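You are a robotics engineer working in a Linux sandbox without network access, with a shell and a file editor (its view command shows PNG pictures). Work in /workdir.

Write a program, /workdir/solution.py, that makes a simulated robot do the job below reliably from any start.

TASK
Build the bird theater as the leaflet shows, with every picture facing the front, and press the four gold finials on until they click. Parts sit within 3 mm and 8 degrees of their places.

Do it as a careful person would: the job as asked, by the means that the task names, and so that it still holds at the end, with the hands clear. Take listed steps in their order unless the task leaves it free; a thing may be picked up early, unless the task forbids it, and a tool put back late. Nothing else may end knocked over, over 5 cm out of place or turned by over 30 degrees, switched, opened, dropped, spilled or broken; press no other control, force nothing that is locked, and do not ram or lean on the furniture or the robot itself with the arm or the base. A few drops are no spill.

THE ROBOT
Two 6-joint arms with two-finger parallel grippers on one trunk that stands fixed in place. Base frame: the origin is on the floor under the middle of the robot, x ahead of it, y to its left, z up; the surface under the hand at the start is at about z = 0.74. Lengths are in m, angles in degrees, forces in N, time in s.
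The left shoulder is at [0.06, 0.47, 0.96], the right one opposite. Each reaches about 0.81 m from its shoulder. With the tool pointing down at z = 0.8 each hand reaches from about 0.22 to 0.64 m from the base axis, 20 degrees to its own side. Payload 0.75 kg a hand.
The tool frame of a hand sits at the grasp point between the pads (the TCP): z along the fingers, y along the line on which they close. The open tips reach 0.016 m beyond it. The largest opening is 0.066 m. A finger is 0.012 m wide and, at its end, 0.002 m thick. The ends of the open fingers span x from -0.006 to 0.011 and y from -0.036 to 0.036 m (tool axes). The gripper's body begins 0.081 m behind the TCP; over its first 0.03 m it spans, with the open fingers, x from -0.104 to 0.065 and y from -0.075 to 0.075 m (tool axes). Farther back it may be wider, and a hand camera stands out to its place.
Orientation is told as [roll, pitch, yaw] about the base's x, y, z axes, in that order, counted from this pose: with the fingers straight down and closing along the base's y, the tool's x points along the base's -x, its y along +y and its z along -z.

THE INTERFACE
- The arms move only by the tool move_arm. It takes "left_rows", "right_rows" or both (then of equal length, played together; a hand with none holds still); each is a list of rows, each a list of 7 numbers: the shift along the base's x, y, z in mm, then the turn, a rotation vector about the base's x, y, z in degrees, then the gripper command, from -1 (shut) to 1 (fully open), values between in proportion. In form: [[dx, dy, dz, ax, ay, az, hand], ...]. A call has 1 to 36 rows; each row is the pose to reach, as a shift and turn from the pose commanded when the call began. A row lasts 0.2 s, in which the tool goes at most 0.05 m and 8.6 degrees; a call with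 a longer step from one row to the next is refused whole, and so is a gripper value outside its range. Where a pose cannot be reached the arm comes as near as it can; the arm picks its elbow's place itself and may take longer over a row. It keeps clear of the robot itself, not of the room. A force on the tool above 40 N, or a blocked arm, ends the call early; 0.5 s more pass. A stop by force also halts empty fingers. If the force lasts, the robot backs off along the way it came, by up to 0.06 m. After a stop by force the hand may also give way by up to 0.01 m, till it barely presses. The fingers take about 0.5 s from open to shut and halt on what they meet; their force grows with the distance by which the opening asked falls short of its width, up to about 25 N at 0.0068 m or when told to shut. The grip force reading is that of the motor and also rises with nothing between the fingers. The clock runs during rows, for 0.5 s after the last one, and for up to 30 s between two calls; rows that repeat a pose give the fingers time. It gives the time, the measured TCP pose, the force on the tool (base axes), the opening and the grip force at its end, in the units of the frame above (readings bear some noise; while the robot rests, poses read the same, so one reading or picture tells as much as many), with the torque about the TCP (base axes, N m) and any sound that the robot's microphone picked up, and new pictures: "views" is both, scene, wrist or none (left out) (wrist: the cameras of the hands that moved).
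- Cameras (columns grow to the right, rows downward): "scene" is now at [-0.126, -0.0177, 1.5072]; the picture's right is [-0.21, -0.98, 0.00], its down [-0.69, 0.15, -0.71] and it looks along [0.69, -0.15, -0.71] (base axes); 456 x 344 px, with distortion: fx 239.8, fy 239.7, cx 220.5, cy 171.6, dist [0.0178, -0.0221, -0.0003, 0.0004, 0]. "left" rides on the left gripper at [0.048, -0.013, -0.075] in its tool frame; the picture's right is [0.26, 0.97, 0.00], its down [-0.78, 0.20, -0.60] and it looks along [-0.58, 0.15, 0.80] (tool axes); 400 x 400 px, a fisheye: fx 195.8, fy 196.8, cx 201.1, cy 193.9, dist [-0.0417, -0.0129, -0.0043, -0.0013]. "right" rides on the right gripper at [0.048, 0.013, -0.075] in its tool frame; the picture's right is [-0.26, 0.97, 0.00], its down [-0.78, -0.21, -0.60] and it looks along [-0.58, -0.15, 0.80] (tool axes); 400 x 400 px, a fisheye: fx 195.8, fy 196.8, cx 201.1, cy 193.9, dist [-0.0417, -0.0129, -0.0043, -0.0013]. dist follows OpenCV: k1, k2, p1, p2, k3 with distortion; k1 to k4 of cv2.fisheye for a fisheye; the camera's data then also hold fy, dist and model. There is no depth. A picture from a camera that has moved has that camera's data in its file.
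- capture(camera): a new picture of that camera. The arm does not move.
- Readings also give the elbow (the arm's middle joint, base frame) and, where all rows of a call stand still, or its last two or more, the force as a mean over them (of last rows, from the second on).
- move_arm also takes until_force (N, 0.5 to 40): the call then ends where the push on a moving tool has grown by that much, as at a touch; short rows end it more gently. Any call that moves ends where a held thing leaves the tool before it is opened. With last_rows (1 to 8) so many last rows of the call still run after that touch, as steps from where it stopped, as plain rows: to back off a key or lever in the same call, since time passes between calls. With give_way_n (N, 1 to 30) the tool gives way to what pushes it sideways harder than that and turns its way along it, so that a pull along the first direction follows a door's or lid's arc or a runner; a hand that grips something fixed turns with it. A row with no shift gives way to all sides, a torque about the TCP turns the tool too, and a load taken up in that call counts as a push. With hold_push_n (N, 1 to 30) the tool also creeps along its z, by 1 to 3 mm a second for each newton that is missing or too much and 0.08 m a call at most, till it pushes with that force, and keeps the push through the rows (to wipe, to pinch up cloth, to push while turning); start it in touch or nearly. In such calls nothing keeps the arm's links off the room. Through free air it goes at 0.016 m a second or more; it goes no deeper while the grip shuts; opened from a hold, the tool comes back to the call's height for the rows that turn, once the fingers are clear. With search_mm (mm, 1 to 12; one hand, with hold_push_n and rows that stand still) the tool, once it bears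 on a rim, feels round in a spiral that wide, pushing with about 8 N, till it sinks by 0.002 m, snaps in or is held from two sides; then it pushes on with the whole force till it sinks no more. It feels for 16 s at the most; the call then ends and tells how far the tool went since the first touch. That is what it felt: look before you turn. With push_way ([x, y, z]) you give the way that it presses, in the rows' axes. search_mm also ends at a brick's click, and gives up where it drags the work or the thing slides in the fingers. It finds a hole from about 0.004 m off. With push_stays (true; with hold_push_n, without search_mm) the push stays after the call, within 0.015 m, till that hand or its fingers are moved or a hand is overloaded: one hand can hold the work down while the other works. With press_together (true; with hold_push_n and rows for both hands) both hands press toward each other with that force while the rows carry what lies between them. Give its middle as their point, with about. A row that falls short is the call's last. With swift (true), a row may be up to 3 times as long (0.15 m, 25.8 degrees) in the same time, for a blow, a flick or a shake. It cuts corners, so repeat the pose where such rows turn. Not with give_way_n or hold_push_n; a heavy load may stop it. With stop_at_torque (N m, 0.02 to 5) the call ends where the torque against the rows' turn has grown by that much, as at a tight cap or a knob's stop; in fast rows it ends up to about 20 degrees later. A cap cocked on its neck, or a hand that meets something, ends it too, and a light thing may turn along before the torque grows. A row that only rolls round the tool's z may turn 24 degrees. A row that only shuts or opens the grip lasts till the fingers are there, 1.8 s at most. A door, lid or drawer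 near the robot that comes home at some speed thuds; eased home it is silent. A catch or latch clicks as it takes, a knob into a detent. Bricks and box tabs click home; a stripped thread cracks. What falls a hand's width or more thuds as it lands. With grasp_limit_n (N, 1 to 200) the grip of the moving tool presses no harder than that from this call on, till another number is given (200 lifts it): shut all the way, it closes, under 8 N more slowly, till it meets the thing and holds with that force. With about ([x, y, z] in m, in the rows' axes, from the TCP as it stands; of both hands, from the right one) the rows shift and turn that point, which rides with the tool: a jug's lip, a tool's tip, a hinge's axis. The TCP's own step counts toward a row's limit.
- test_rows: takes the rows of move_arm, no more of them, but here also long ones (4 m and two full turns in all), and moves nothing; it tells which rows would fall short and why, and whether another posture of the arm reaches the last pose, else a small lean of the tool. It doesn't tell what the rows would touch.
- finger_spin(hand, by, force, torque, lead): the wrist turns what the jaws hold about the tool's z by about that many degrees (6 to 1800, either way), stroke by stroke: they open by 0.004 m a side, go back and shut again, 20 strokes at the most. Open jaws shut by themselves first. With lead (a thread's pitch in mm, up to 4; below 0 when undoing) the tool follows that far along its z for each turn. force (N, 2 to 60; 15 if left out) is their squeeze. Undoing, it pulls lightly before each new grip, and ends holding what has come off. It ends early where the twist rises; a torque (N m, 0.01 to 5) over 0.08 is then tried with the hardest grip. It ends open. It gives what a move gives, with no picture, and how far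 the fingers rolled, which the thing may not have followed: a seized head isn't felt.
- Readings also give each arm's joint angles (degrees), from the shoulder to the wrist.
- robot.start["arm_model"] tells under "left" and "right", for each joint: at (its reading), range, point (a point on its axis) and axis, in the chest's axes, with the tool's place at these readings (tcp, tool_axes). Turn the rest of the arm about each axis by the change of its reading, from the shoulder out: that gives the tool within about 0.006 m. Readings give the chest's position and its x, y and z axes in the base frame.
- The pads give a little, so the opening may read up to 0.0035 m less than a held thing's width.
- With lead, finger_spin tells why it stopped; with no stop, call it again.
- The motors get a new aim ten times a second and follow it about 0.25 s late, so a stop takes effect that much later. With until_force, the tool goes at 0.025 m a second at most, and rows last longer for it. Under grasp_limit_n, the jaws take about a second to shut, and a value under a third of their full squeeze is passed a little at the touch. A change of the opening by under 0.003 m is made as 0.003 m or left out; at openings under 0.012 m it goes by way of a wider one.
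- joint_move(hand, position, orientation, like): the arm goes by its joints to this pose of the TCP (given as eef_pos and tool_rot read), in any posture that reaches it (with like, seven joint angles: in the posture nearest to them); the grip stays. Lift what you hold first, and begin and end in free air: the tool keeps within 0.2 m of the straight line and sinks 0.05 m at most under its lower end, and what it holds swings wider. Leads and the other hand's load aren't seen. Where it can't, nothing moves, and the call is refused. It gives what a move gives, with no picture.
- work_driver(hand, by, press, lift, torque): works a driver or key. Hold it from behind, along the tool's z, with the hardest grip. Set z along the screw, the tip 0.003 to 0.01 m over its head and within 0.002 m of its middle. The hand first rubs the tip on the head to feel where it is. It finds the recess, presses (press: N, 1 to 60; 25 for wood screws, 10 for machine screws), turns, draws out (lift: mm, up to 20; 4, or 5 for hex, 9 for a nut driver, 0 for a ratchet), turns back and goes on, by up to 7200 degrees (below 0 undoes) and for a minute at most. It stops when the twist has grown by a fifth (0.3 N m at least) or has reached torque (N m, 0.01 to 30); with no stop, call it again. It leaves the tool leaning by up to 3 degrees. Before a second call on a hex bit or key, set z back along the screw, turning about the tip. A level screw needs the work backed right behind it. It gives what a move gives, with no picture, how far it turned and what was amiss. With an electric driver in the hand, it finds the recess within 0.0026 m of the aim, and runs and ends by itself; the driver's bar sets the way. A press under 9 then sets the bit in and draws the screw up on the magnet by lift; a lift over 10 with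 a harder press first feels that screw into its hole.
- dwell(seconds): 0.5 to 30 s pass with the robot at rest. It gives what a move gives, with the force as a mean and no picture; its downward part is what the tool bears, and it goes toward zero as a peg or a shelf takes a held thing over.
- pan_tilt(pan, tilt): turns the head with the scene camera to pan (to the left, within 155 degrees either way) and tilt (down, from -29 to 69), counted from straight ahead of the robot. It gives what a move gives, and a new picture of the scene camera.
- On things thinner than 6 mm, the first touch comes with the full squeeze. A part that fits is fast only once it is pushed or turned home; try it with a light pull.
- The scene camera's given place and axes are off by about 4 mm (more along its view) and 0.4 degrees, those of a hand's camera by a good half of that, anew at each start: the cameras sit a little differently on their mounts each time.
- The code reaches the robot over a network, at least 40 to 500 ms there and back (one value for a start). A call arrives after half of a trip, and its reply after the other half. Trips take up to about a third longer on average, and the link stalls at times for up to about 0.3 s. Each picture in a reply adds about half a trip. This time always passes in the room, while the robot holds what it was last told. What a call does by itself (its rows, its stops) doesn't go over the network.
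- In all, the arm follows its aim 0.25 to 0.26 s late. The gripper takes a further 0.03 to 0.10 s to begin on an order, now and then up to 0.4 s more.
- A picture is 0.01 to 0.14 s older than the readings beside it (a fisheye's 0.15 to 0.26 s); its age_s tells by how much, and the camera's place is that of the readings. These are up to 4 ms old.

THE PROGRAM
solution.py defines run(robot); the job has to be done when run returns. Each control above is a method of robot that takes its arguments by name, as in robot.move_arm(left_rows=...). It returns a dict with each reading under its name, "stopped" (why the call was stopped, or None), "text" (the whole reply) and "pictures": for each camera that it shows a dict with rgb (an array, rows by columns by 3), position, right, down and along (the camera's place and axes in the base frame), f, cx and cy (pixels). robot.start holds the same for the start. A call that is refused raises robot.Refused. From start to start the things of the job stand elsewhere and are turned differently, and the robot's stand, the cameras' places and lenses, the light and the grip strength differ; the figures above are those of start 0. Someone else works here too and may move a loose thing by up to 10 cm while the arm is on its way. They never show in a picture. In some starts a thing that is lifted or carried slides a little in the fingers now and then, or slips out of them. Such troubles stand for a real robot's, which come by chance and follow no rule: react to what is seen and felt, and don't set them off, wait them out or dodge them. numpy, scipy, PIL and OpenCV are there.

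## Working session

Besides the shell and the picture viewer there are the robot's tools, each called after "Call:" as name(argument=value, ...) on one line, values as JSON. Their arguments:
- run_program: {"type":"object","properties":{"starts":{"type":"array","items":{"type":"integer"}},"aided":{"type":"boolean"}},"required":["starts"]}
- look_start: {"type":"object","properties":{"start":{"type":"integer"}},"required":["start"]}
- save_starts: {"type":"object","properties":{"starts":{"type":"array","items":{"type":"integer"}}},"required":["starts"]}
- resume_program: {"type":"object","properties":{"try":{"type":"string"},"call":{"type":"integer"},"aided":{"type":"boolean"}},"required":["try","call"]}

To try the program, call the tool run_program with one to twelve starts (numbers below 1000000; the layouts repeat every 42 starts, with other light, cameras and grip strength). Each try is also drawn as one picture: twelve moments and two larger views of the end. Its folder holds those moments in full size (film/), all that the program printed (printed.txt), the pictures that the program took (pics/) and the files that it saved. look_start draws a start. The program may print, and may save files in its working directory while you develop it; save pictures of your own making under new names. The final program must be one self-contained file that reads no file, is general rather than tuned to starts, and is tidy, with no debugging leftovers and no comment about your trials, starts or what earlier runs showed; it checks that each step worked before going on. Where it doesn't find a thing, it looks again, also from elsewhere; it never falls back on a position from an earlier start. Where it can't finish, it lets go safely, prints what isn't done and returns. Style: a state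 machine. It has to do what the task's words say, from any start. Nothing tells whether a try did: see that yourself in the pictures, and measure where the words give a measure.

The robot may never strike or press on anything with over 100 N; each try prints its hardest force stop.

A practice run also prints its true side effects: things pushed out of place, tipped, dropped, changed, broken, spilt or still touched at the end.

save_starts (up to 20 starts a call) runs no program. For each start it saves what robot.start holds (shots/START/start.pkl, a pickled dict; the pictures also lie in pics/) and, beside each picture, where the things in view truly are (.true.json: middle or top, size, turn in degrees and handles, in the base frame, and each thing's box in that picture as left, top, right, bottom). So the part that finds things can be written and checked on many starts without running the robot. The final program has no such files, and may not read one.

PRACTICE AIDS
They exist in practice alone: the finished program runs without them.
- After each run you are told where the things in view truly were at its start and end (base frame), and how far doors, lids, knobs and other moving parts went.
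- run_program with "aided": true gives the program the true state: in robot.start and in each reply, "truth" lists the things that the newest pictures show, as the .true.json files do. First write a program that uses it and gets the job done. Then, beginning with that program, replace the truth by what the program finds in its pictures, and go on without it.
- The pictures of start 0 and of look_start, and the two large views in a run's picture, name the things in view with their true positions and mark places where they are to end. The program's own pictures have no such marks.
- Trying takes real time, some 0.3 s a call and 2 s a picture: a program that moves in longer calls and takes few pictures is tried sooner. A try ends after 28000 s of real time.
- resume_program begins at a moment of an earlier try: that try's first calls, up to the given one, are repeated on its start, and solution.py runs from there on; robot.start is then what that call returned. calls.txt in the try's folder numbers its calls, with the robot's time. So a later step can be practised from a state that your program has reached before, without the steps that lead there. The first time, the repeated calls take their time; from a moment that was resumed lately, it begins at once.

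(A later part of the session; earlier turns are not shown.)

```bash
cd /workdir/runs/023_start15; grep -v " look \|SNAP\|guide\|FIND" out.txt | cut -c1-200 | sed -n 1,400p | grep -v "STATE \(fetch\|carry\|check\|insert\)"
```

```text
[2 6s]   BOARD [450.  70. 750.] 0.6466440101332076
[14 24s] STATE survey took 2.4 flower None 
[14 24s] STATE take_stock took 27.6 flower None 
[28 80s] STATE choose took 1.8 flower None 
[28 80s] STATE choose took 0.0 flower right [   0.      3.5    54.5  -127.28  127.28    0.  ]
[30 88s]   CONFIRM flower board 1.03 = e0.74 p0.72 
[32 90s]   CONFIRM flower board 1.08 = e0.77 p0.79 
[39 105s]   CONFIRM flower held 0.94 = e0.69 p0.63 [ 0.74 -0.07  0.09 -0.18 -0.78 -0.22]
[42 108s]   CONFIRM flower held 1.02 = e0.75 p0.68 [ 0.81  0.   -0.06 -0.05 -0.21 -0.28]
[51 128s]   CONFIRM flower floor 1.04 = e0.76 p0.70 
[51 128s] PLACED flower [ 0.07  0.25 -0.46  0.59 -0.17  0.18]
[51 128s] STATE choose took 0.0 fern right [   0.      3.5    49.5  -127.28  127.28    0.  ]
[53 134s]   CONFIRM fern board 0.97 = e0.71 p0.66 
[55 136s]   CONFIRM fern board 0.96 = e0.68 p0.69 
[61 149s]   CONFIRM fern held 0.95 = e0.68 p0.68 [-0.16 -0.21  0.02 -0.3   0.26 -0.11]
[64 152s]   CONFIRM fern held 0.96 = e0.71 p0.63 [-0.05 -0.29 -0.15 -0.44  0.68  0.  ]
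[75 176s]   CONFIRM fern floor 1.05 = e0.78 p0.69 
[75 176s] PLACED fern [ 0.71  0.19 -0.38  0.35 -0.21 -0.1 ]
[75 176s] STATE choose took 0.0 robin right [   0.      3.5    58.5  -127.28  127.28    0.  ]
[77 180s]   CONFIRM robin board 0.95 = e0.74 p0.53 
[79 183s]   CONFIRM robin board 0.99 = e0.73 p0.65 
[85 195s]   CONFIRM robin held 0.86 = e0.68 p0.46 [-0.63 -0.36  0.09 -0.66  0.84  0.04]
[88 198s]   CONFIRM robin held 0.83 = e0.66 p0.42 [-0.75 -0.34 -0.33 -0.49  0.15  0.14]
[96 218s]   CONFIRM robin floor 0.89 = e0.70 p0.48 
[96 218s] PLACED robin [ 0.48  0.42 -0.93  0.15 -0.4  -0.37]
[96 218s] STATE choose took 0.1 wall 2 right [  3.5   1.   82.5   0.  180.    0. ]
[98 224s]   CONFIRM wall 2 board 0.71 = e0.41 p0.73 
[100 227s]   CONFIRM wall 2 board 0.54 = e0.42 p0.30 
[106 239s]   CONFIRM wall 2 held 0.60 = e0.46 p0.36 [ 0.07  0.08 -4.07 -0.32 -0.11 -0.37]
[109 242s]   CONFIRM wall 2 held 0.64 = e0.49 p0.37 [ 0.11  0.07 -4.26 -0.26 -0.04 -0.33]
[124 278s]   CONFIRM wall 2 floor 0.92 = e0.64 p0.70 
[124 278s] PLACED wall 2 [ 0.46  0.97  0.79 -0.1   0.35 -0.2 ]
[138 306s] STATE choose took 1.7 wall 1 right [  3.5   1.   82.5   0.  180.    0. ]
[138 306s] STATE choose took 0.0 wall 1 left [  -3.5    1.    82.5 -180.     0.     0. ]
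[140 313s]   CONFIRM wall 1 board 0.82 = e0.62 p0.49 
[142 316s]   CONFIRM wall 1 board 0.67 = e0.62 p0.14 
[148 328s]   CONFIRM wall 1 held 0.63 = e0.49 p0.35 [-0.75 -0.39 -0.47 -0.61  0.22 -0.05]
[151 331s]   CONFIRM wall 1 held 0.64 = e0.49 p0.37 [-0.73 -0.32 -0.52 -0.66  0.08 -0.14]
[163 356s]   CONFIRM wall 1 floor 0.92 = e0.66 p0.64 
[163 356s] PLACED wall 1 [ 0.06 -0.16 -0.09 -0.04 -0.15  0.24]
[163 356s] STATE choose took 0.0 sky card left [ -0.     3.8   91.93 113.44 113.44 -25.15]
[165 362s]   CONFIRM sky card board 1.12 = e0.74 p0.95 
[167 365s]   CONFIRM sky card board 1.09 = e0.73 p0.90 
[173 376s]   CONFIRM sky card held 0.96 = e0.62 p0.85 [ 0.32  0.03  0.13  0.83 -0.15  0.28]
[176 379s]   CONFIRM sky card held 0.68 = e0.39 p0.73 [-0.69  0.41  0.11  0.73  0.19  0.11]
[188 408s]   CONFIRM sky card floor 0.74 = e0.51 p0.57 
[188 408s] PLACED sky card [-0.07 -1.48  5.33 -0.32 -0.45 -0.19]
[188 408s] TROUBLE check the sky card does not sit right
[190 412s] STATE recover took 0.0 sky card left 
[190 412s] STATE choose took 0.0 sky card left [ -0.     3.8   91.93 113.44 113.44 -25.15]
[192 415s]   CONFIRM sky card floor 0.92 = e0.65 p0.67 
[194 418s]   CONFIRM sky card floor 0.90 = e0.64 p0.66 
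[200 427s]   CONFIRM sky card held 0.95 = e0.61 p0.85 [-0.59  0.   -3.3   0.06 -0.02 -0.03]
[203 430s]   CONFIRM sky card held 0.96 = e0.61 p0.88 [-0.66 -0.03 -3.71  0.01 -0.03 -0.07]
[215 460s]   CONFIRM sky card floor 0.84 = e0.61 p0.59 
[215 460s] PLACED sky card [-0.02 -1.3  -0.64 -0.25  0.04 -0.15]
[215 460s] STATE choose took 0.0 green card left [ -0.     0.89  92.34 119.27 119.27 -15.7 ]
[217 465s]   CONFIRM green card board 1.06 = e0.70 p0.90 
[219 468s]   CONFIRM green card board 1.06 = e0.71 p0.86 
[225 480s]   CONFIRM green card held 0.94 = e0.63 p0.77 [ 0.4  -0.1  -0.43  0.09 -0.16  0.06]
[228 483s]   CONFIRM green card held 0.89 = e0.60 p0.73 [ 0.25 -0.17 -0.27  0.05 -0.11  0.13]
[240 512s]   CONFIRM green card floor 0.48 = e0.32 p0.41 
[240 512s] PLACED green card [-0.26 -0.66  0.31  0.01 -0.1  -0.4 ]
[240 512s] STATE choose took 0.1 yellow card left [ -0.     0.89  92.34 119.27 119.27 -15.7 ]
[242 516s]   CONFIRM yellow card board 0.95 = e0.60 p0.86 
[244 519s]   CONFIRM yellow card board 1.00 = e0.64 p0.90 
[250 530s]   CONFIRM yellow card held 0.83 = e0.54 p0.73 [-0.29 -0.08  0.11  0.13 -0.25  0.04]
[253 533s]   CONFIRM yellow card held 0.80 = e0.51 p0.74 [-0.25 -0.11  0.05  0.01 -0.06  0.05]
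[266 558s]   CONFIRM yellow card floor 0.75 = e0.56 p0.48 
[266 558s] PLACED yellow card [ 1.27 -0.94 -0.07  0.21 -0.34 -0.24]
[266 558s] STATE choose took 0.1 brown card left [ -0.     0.89  92.34 119.27 119.27 -15.7 ]
[268 563s]   CONFIRM brown card board 0.97 = e0.67 p0.76 
[270 566s]   CONFIRM brown card board 0.99 = e0.70 p0.71 
[276 578s]   CONFIRM brown card held 0.70 = e0.47 p0.58 [-0.65 -0.24 -4.87 -0.1  -0.48  0.21]
[279 581s]   CONFIRM brown card held 0.68 = e0.46 p0.57 [-0.89 -0.2  -4.95 -0.23 -0.57  0.19]
[292 613s]   CONFIRM brown card floor 0.50 = e0.29 p0.52 
[292 613s] PLACED brown card [-0.32 -0.84  0.24 -0.6   0.26 -1.12]
[292 613s] STATE choose took 0.1 red card left [ -0.     0.89  92.34 119.27 119.27 -15.7 ]
[294 617s]   CONFIRM red card board 0.95 = e0.61 p0.87 
[296 620s]   CONFIRM red card board 1.05 = e0.74 p0.77 
[302 631s]   CONFIRM red card held 0.63 = e0.48 p0.37 [-0.1   0.01 -0.38  0.86 -0.14  0.32]
[305 634s]   CONFIRM red card held 0.65 = e0.49 p0.39 [-0.54 -0.01 -0.73  0.72 -0.19  0.28]
[319 660s]   CONFIRM red card floor 0.35 = e0.20 p0.37 
[319 660s] PLACED red card [-0.53  1.33 -0.53 -0.07 -0.17 -0.2 ]
[319 660s] STATE choose took 0.1 roof right [  -0.     -5.22   24.04 -110.4   110.4    29.58]
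[323 679s]   CONFIRM roof board 1.03 = e0.76 p0.69 
[325 682s]   CONFIRM roof board 1.00 = e0.77 p0.58 
[331 694s]   CONFIRM roof held 0.68 = e0.59 p0.23 [-0.08  0.07 -1.1   0.24  0.11  0.17]
[334 698s]   CONFIRM roof held 0.68 = e0.59 p0.23 [-0.03  0.09 -1.08  0.26  0.13  0.15]
[344 721s]   CONFIRM roof floor 0.95 = e0.71 p0.60 
[344 721s] PLACED roof [ 1.14  1.67  0.15 -0.04  0.13 -0.11]
[344 721s] STATE choose took 0.0 finial 1 right [  -0.     -5.22   24.04 -110.4   110.4    29.58]
[352 748s] STATE inspect took 11.0 finial 1 right 
[366 789s] STATE choose took 4.5 finial 3 right [  -0.     -5.22   24.04 -110.4   110.4    29.58]
[366 789s] STATE choose took 0.0 finial 3 right [  -0.     -5.22   24.04 -110.4   110.4    29.58]
[374 818s] STATE inspect took 11.2 finial 3 right 
[374 818s] STATE choose took 1.8 finial 3 right [ -0.12   0.21  23.43  83.33 144.33 -10.97]
[376 838s]   CONFIRM finial 3 board 0.96 = e0.66 p0.75 
[378 840s]   CONFIRM finial 3 board 0.86 = e0.60 p0.65 
[384 854s]   CONFIRM finial 3 held 0.64 = e0.38 p0.64 [ 0.08 -0.02 -0.22  0.09  0.6   0.  ]
[387 857s]   CONFIRM finial 3 held 0.68 = e0.42 p0.63 [ 0.17  0.02 -0.24  0.11  0.43  0.01]
[398 881s]   PRESS False calls 6 [[3.0, 2.8, 14.7], [-1.3, -2.2, 15.7]]
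[402 885s]   CONFIRM finial 3 floor 0.88 = e0.62 p0.65 
[402 885s] PLACED finial 3 [ 0.75 -0.75  0.66 -0.21  0.14  0.07]
[413 902s]   REPLY None ['heard: snap']
[414 904s]   PRESS True calls 6 [[2.9, 2.2, 14.8], [-0.4, -0.2, 14.8]]
[415 906s] STATE press took 0.4 finial 3 right 
[417 906s]   CONFIRM finial 3 floor 0.96 = e0.67 p0.72 
[417 906s] PLACED finial 3 [ 0.61 -0.53  0.42 -0.2   0.17  0.1 ]
[417 906s] STATE choose took 1.6 finial 4 right [-12.62   0.    16.     0.   105.     0.  ]
[419 916s]   CONFIRM finial 4 board 0.90 = e0.57 p0.82 
[421 919s]   CONFIRM finial 4 board 0.87 = e0.53 p0.85 
[427 932s]   CONFIRM finial 4 held 0.40 = e0.39 p0.03 [ 0.32  0.14 -0.59  0.15  0.55 -0.28]
[430 935s]   CONFIRM finial 4 held 0.41 = e0.38 p0.07 [ 0.35  0.21 -0.68  0.24  0.51 -0.43]
[440 958s]   PRESS False calls 6 [[-0.3, -0.6, 14.1], [1.4, 5.3, 17.1]]
[444 962s]   CONFIRM finial 4 floor 0.85 = e0.60 p0.63 
[444 962s] PLACED finial 4 [ 0.61 -0.25  1.79  0.24  0.14  0.09]
[457 985s]   PRESS False calls 9 [[1.9, 1.8, 20.2], [4.0, 5.5, 26.1]]
[458 988s] TROUBLE press the finial 4 has not clicked
[458 988s] STATE press took 0.4 finial 4 right 
[460 991s] STATE recover took 0.0 finial 4 right 
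[460 991s] STATE choose took 0.5 finial 4 right [  1.75   3.03  23.   -90.   155.88   0.  ]
[462 996s]   CONFIRM finial 4 floor 0.97 = e0.70 p0.66 
[464 999s]   CONFIRM finial 4 floor 0.99 = e0.68 p0.78 
[471 1010s]   CONFIRM finial 4 held 0.84 = e0.55 p0.73 [-0.67 -0.   -1.89 -0.18  1.1  -0.  ]
[474 1013s]   CONFIRM finial 4 held 0.89 = e0.58 p0.77 [-0.75  0.03 -1.81 -0.14  0.9  -0.01]
[486 1033s]   PRESS False calls 6 [[0.5, -0.1, 16.4], [-0.1, -1.2, 16.0]]
[490 1037s]   CONFIRM finial 4 floor 0.96 = e0.66 p0.73 
[490 1037s] PLACED finial 4 [ 0.02  0.72  0.99 -0.22 -0.02  0.08]
[503 1056s]   REPLY None ['heard: snap']
[504 1057s]   PRESS True calls 9 [[-0.4, -0.4, 18.5], [1.6, 2.0, 21.3]]
[505 1060s] STATE press took 0.3 finial 4 right 
[507 1060s]   CONFIRM finial 4 floor 0.98 = e0.68 p0.73 
[507 1060s] PLACED finial 4 [-0.3   0.4   0.38 -0.13 -0.04  0.04]
[507 1060s] STATE choose took 1.0 finial 1 right [-14.     0.     5.5  127.28  -0.   127.28]
[509 1067s]   CONFIRM finial 1 board 0.85 = e0.60 p0.64 
[511 1070s]   CONFIRM finial 1 board 0.63 = e0.37 p0.65 
[514 1076s] TROUBLE carry the finial 1 cannot be set in as it is held
[514 1076s] STATE recover took 0.0 finial 1 right 
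[517 1081s] STATE refind_in_hand took 2.0 finial 1 right 
[520 1090s]   CONFIRM finial 1 held 0.75 = e0.56 p0.46 [-0.23  0.03 -0.56 -0.03 -0.82  0.11]
[523 1093s]   CONFIRM finial 1 held 0.73 = e0.53 p0.51 [-0.11  0.08 -0.6  -0.04 -0.85  0.2 ]
[534 1117s]   PRESS False calls 6 [[8.0, 3.4, 14.9], [1.5, 2.5, 17.9]]
[538 1121s]   CONFIRM finial 1 floor 0.93 = e0.64 p0.72 
[538 1121s] PLACED finial 1 [ 1.1   0.38  1.56 -0.02  0.39  0.11]
[556 1154s]   PRESS False calls 9 [[1.2, 0.8, 18.1], [1.6, 1.8, 20.6]]
[557 1156s] TROUBLE press the finial 1 has not clicked
[557 1156s] STATE press took 0.5 finial 1 right 
[559 1160s] STATE recover took 0.0 finial 1 right 
[559 1160s] STATE choose took 0.5 finial 1 right [ -0.    -3.5   23.   127.28 127.28  -0.  ]
[561 1163s]   CONFIRM finial 1 floor 0.84 = e0.63 p0.52 
[563 1166s]   CONFIRM finial 1 floor 0.89 = e0.61 p0.69 
[569 1174s]   CONFIRM finial 1 held 0.46 = e0.29 p0.40 [-0.54 -0.09 -0.16  0.02  0.13 -0.04]
[572 1177s]   CONFIRM finial 1 held 0.54 = e0.38 p0.40 [-0.99 -0.08 -0.01  0.1   0.62 -0.05]
[581 1192s]   PRESS False calls 6 [[-1.5, -1.5, 13.2], [-0.8, -0.5, 15.6]]
[585 1196s]   CONFIRM finial 1 floor 0.85 = e0.62 p0.59 
[585 1196s] PLACED finial 1 [-0.04 -0.43  0.54 -0.2   0.2   0.04]
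[596 1212s]   REPLY None ['heard: snap']
[597 1214s]   PRESS True calls 7 [[-1.6, -1.2, 14.0], [5.3, 2.9, 19.4]]
[598 1216s] STATE press took 0.3 finial 1 right 
[600 1216s]   CONFIRM finial 1 floor 0.86 = e0.63 p0.57 
[600 1216s] PLACED finial 1 [ 0.07 -0.11  0.29 -0.21  0.19  0.03]
[600 1216s] TROUBLE choose there is no way to move the finial 2
[600 1216s] STATE choose took 14.2 finial 2 right [ -0.    -3.5   23.   127.28 127.28  -0.  ]
[602 1235s] STATE recover took 1.6 finial 2 right 
[602 1235s] STATE choose took 0.0 finial 2 right [ -0.    -3.5   23.   127.28 127.28  -0.  ]
[606 1245s] STATE inspect took 2.0 finial 2 right 
[606 1245s] TROUBLE choose there is no way to move the finial 2
[606 1245s] STATE choose took 13.8 finial 2 right [ -0.    -3.5   23.   127.28 127.28  -0.  ]
[608 1265s] STATE recover took 0.0 finial 2 right 
[610 1273s]   BOARD [ 335. -115.  750.] 0.4416607218597013
[622 1291s] STATE survey took 2.6 finial 2 right 
[622 1291s] STATE take_stock took 3.5 finial 2 right 
[622 1291s] STATE choose took 0.0 finial 2 right [ -0.    -3.5   23.   127.28 127.28  -0.  ]
[626 1303s] STATE inspect took 2.1 finial 2 right 
[626 1303s] TROUBLE choose there is no way to move the finial 2
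[626 1303s] STATE choose took 18.8 finial 2 right [ -0.    -3.5   23.   127.28 127.28  -0.  ]
[628 1329s] STATE recover took 0.0 finial 2 right 
[630 1335s]   BOARD [ 340. -120.  750.] 0.4596840123356812
[642 1353s] STATE survey took 2.7 finial 2 right 
[642 1353s] STATE take_stock took 3.6 finial 2 right 
[642 1353s] STATE choose took 0.0 finial 2 right [ -0.    -3.5   23.   127.28 127.28  -0.  ]
[646 1366s] STATE inspect took 2.1 finial 2 right 
[646 1366s] TROUBLE choose there is no way to move the finial 2
[646 1366s] STATE choose took 18.6 finial 2 right [ -0.    -3.5   23.   127.28 127.28  -0.  ]
[648 1391s] STATE recover took 0.0 finial 2 right 
[650 1397s]   BOARD [ 335. -115.  750.] 0.45510249638205136
[662 1416s] STATE survey took 2.7 finial 2 right 
[662 1416s] STATE take_stock took 3.7 finial 2 right 
[662 1416s] STATE choose took 0.0 finial 2 right [ -0.    -3.5   23.   127.28 127.28  -0.  ]
[666 1429s] STATE inspect took 2.1 finial 2 right 
[666 1429s] TROUBLE choose there is no way to move the finial 2
[666 1429s] STATE choose took 18.8 finial 2 right [ -0.    -3.5   23.   127.28 127.28  -0.  ]
[668 1454s] STATE recover took 0.0 finial 2 right 
[670 1460s]   BOARD [ 335. -120.  750.] 0.4387290500437816
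[682 1479s] STATE survey took 2.7 finial 2 right 
[682 1479s] STATE take_stock took 3.8 finial 2 right 
[682 1479s] STATE choose took 0.0 finial 2 right [ -0.    -3.5   23.   127.28 127.28  -0.  ]
[686 1492s] STATE inspect took 2.1 finial 2 right 
[686 1492s] TROUBLE choose there is no way to move the finial 2
[686 1492s] STATE choose took 18.4 finial 2 right [ -0.    -3.5   23.   127.28 127.28  -0.  ]
[688 1516s] STATE recover took 0.0 finial 2 right 
[690 1523s]   BOARD [ 340. -120.  750.] 0.4547890371925649
[702 1541s] STATE survey took 2.6 finial 2 right 
[702 1541s] STATE take_stock took 3.9 finial 2 right 
[702 1541s] STATE choose took 0.0 finial 2 right [ -0.    -3.5   23.   127.28 127.28  -0.  ]
[706 1555s] STATE inspect took 2.2 finial 2 right 
[706 1555s] TROUBLE choose there is no way to move the finial 2
[706 1555s] STATE choose took 18.6 finial 2 right [ -0.    -3.5   23.   127.28 127.28  -0.  ]
[708 1580s] STATE recover took 0.0 finial 2 right 
[710 1586s]   BOARD [ 335. -120.  750.] 0.4508592111935452
[722 1604s] STATE survey took 2.5 finial 2 right 
[722 1604s] STATE take_stock took 3.5 finial 2 right 
[722 1604s] STATE choose took 0.0 finial 2 right [ -0.    -3.5   23.   127.28 127.28  -0.  ]
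[726 1617s] STATE inspect took 2.0 finial 2 right 
[726 1617s] TROUBLE choose there is no way to move the finial 2
[726 1617s] STATE choose took 17.3 finial 2 right [ -0.    -3.5   23.   127.28 127.28  -0.  ]
[728 1641s] STATE give_up took 0.0  right 
[738 1658s] TROUBLE put_back the board is not in both hands
[738 1658s] STATE put_back took 0.9  right 
[740 1661s] STATE give_up took 0.0  right 
[750 1676s] TROUBLE put_back the board is not in both hands
[750 1676s] STATE put_back took 0.9  right 
```

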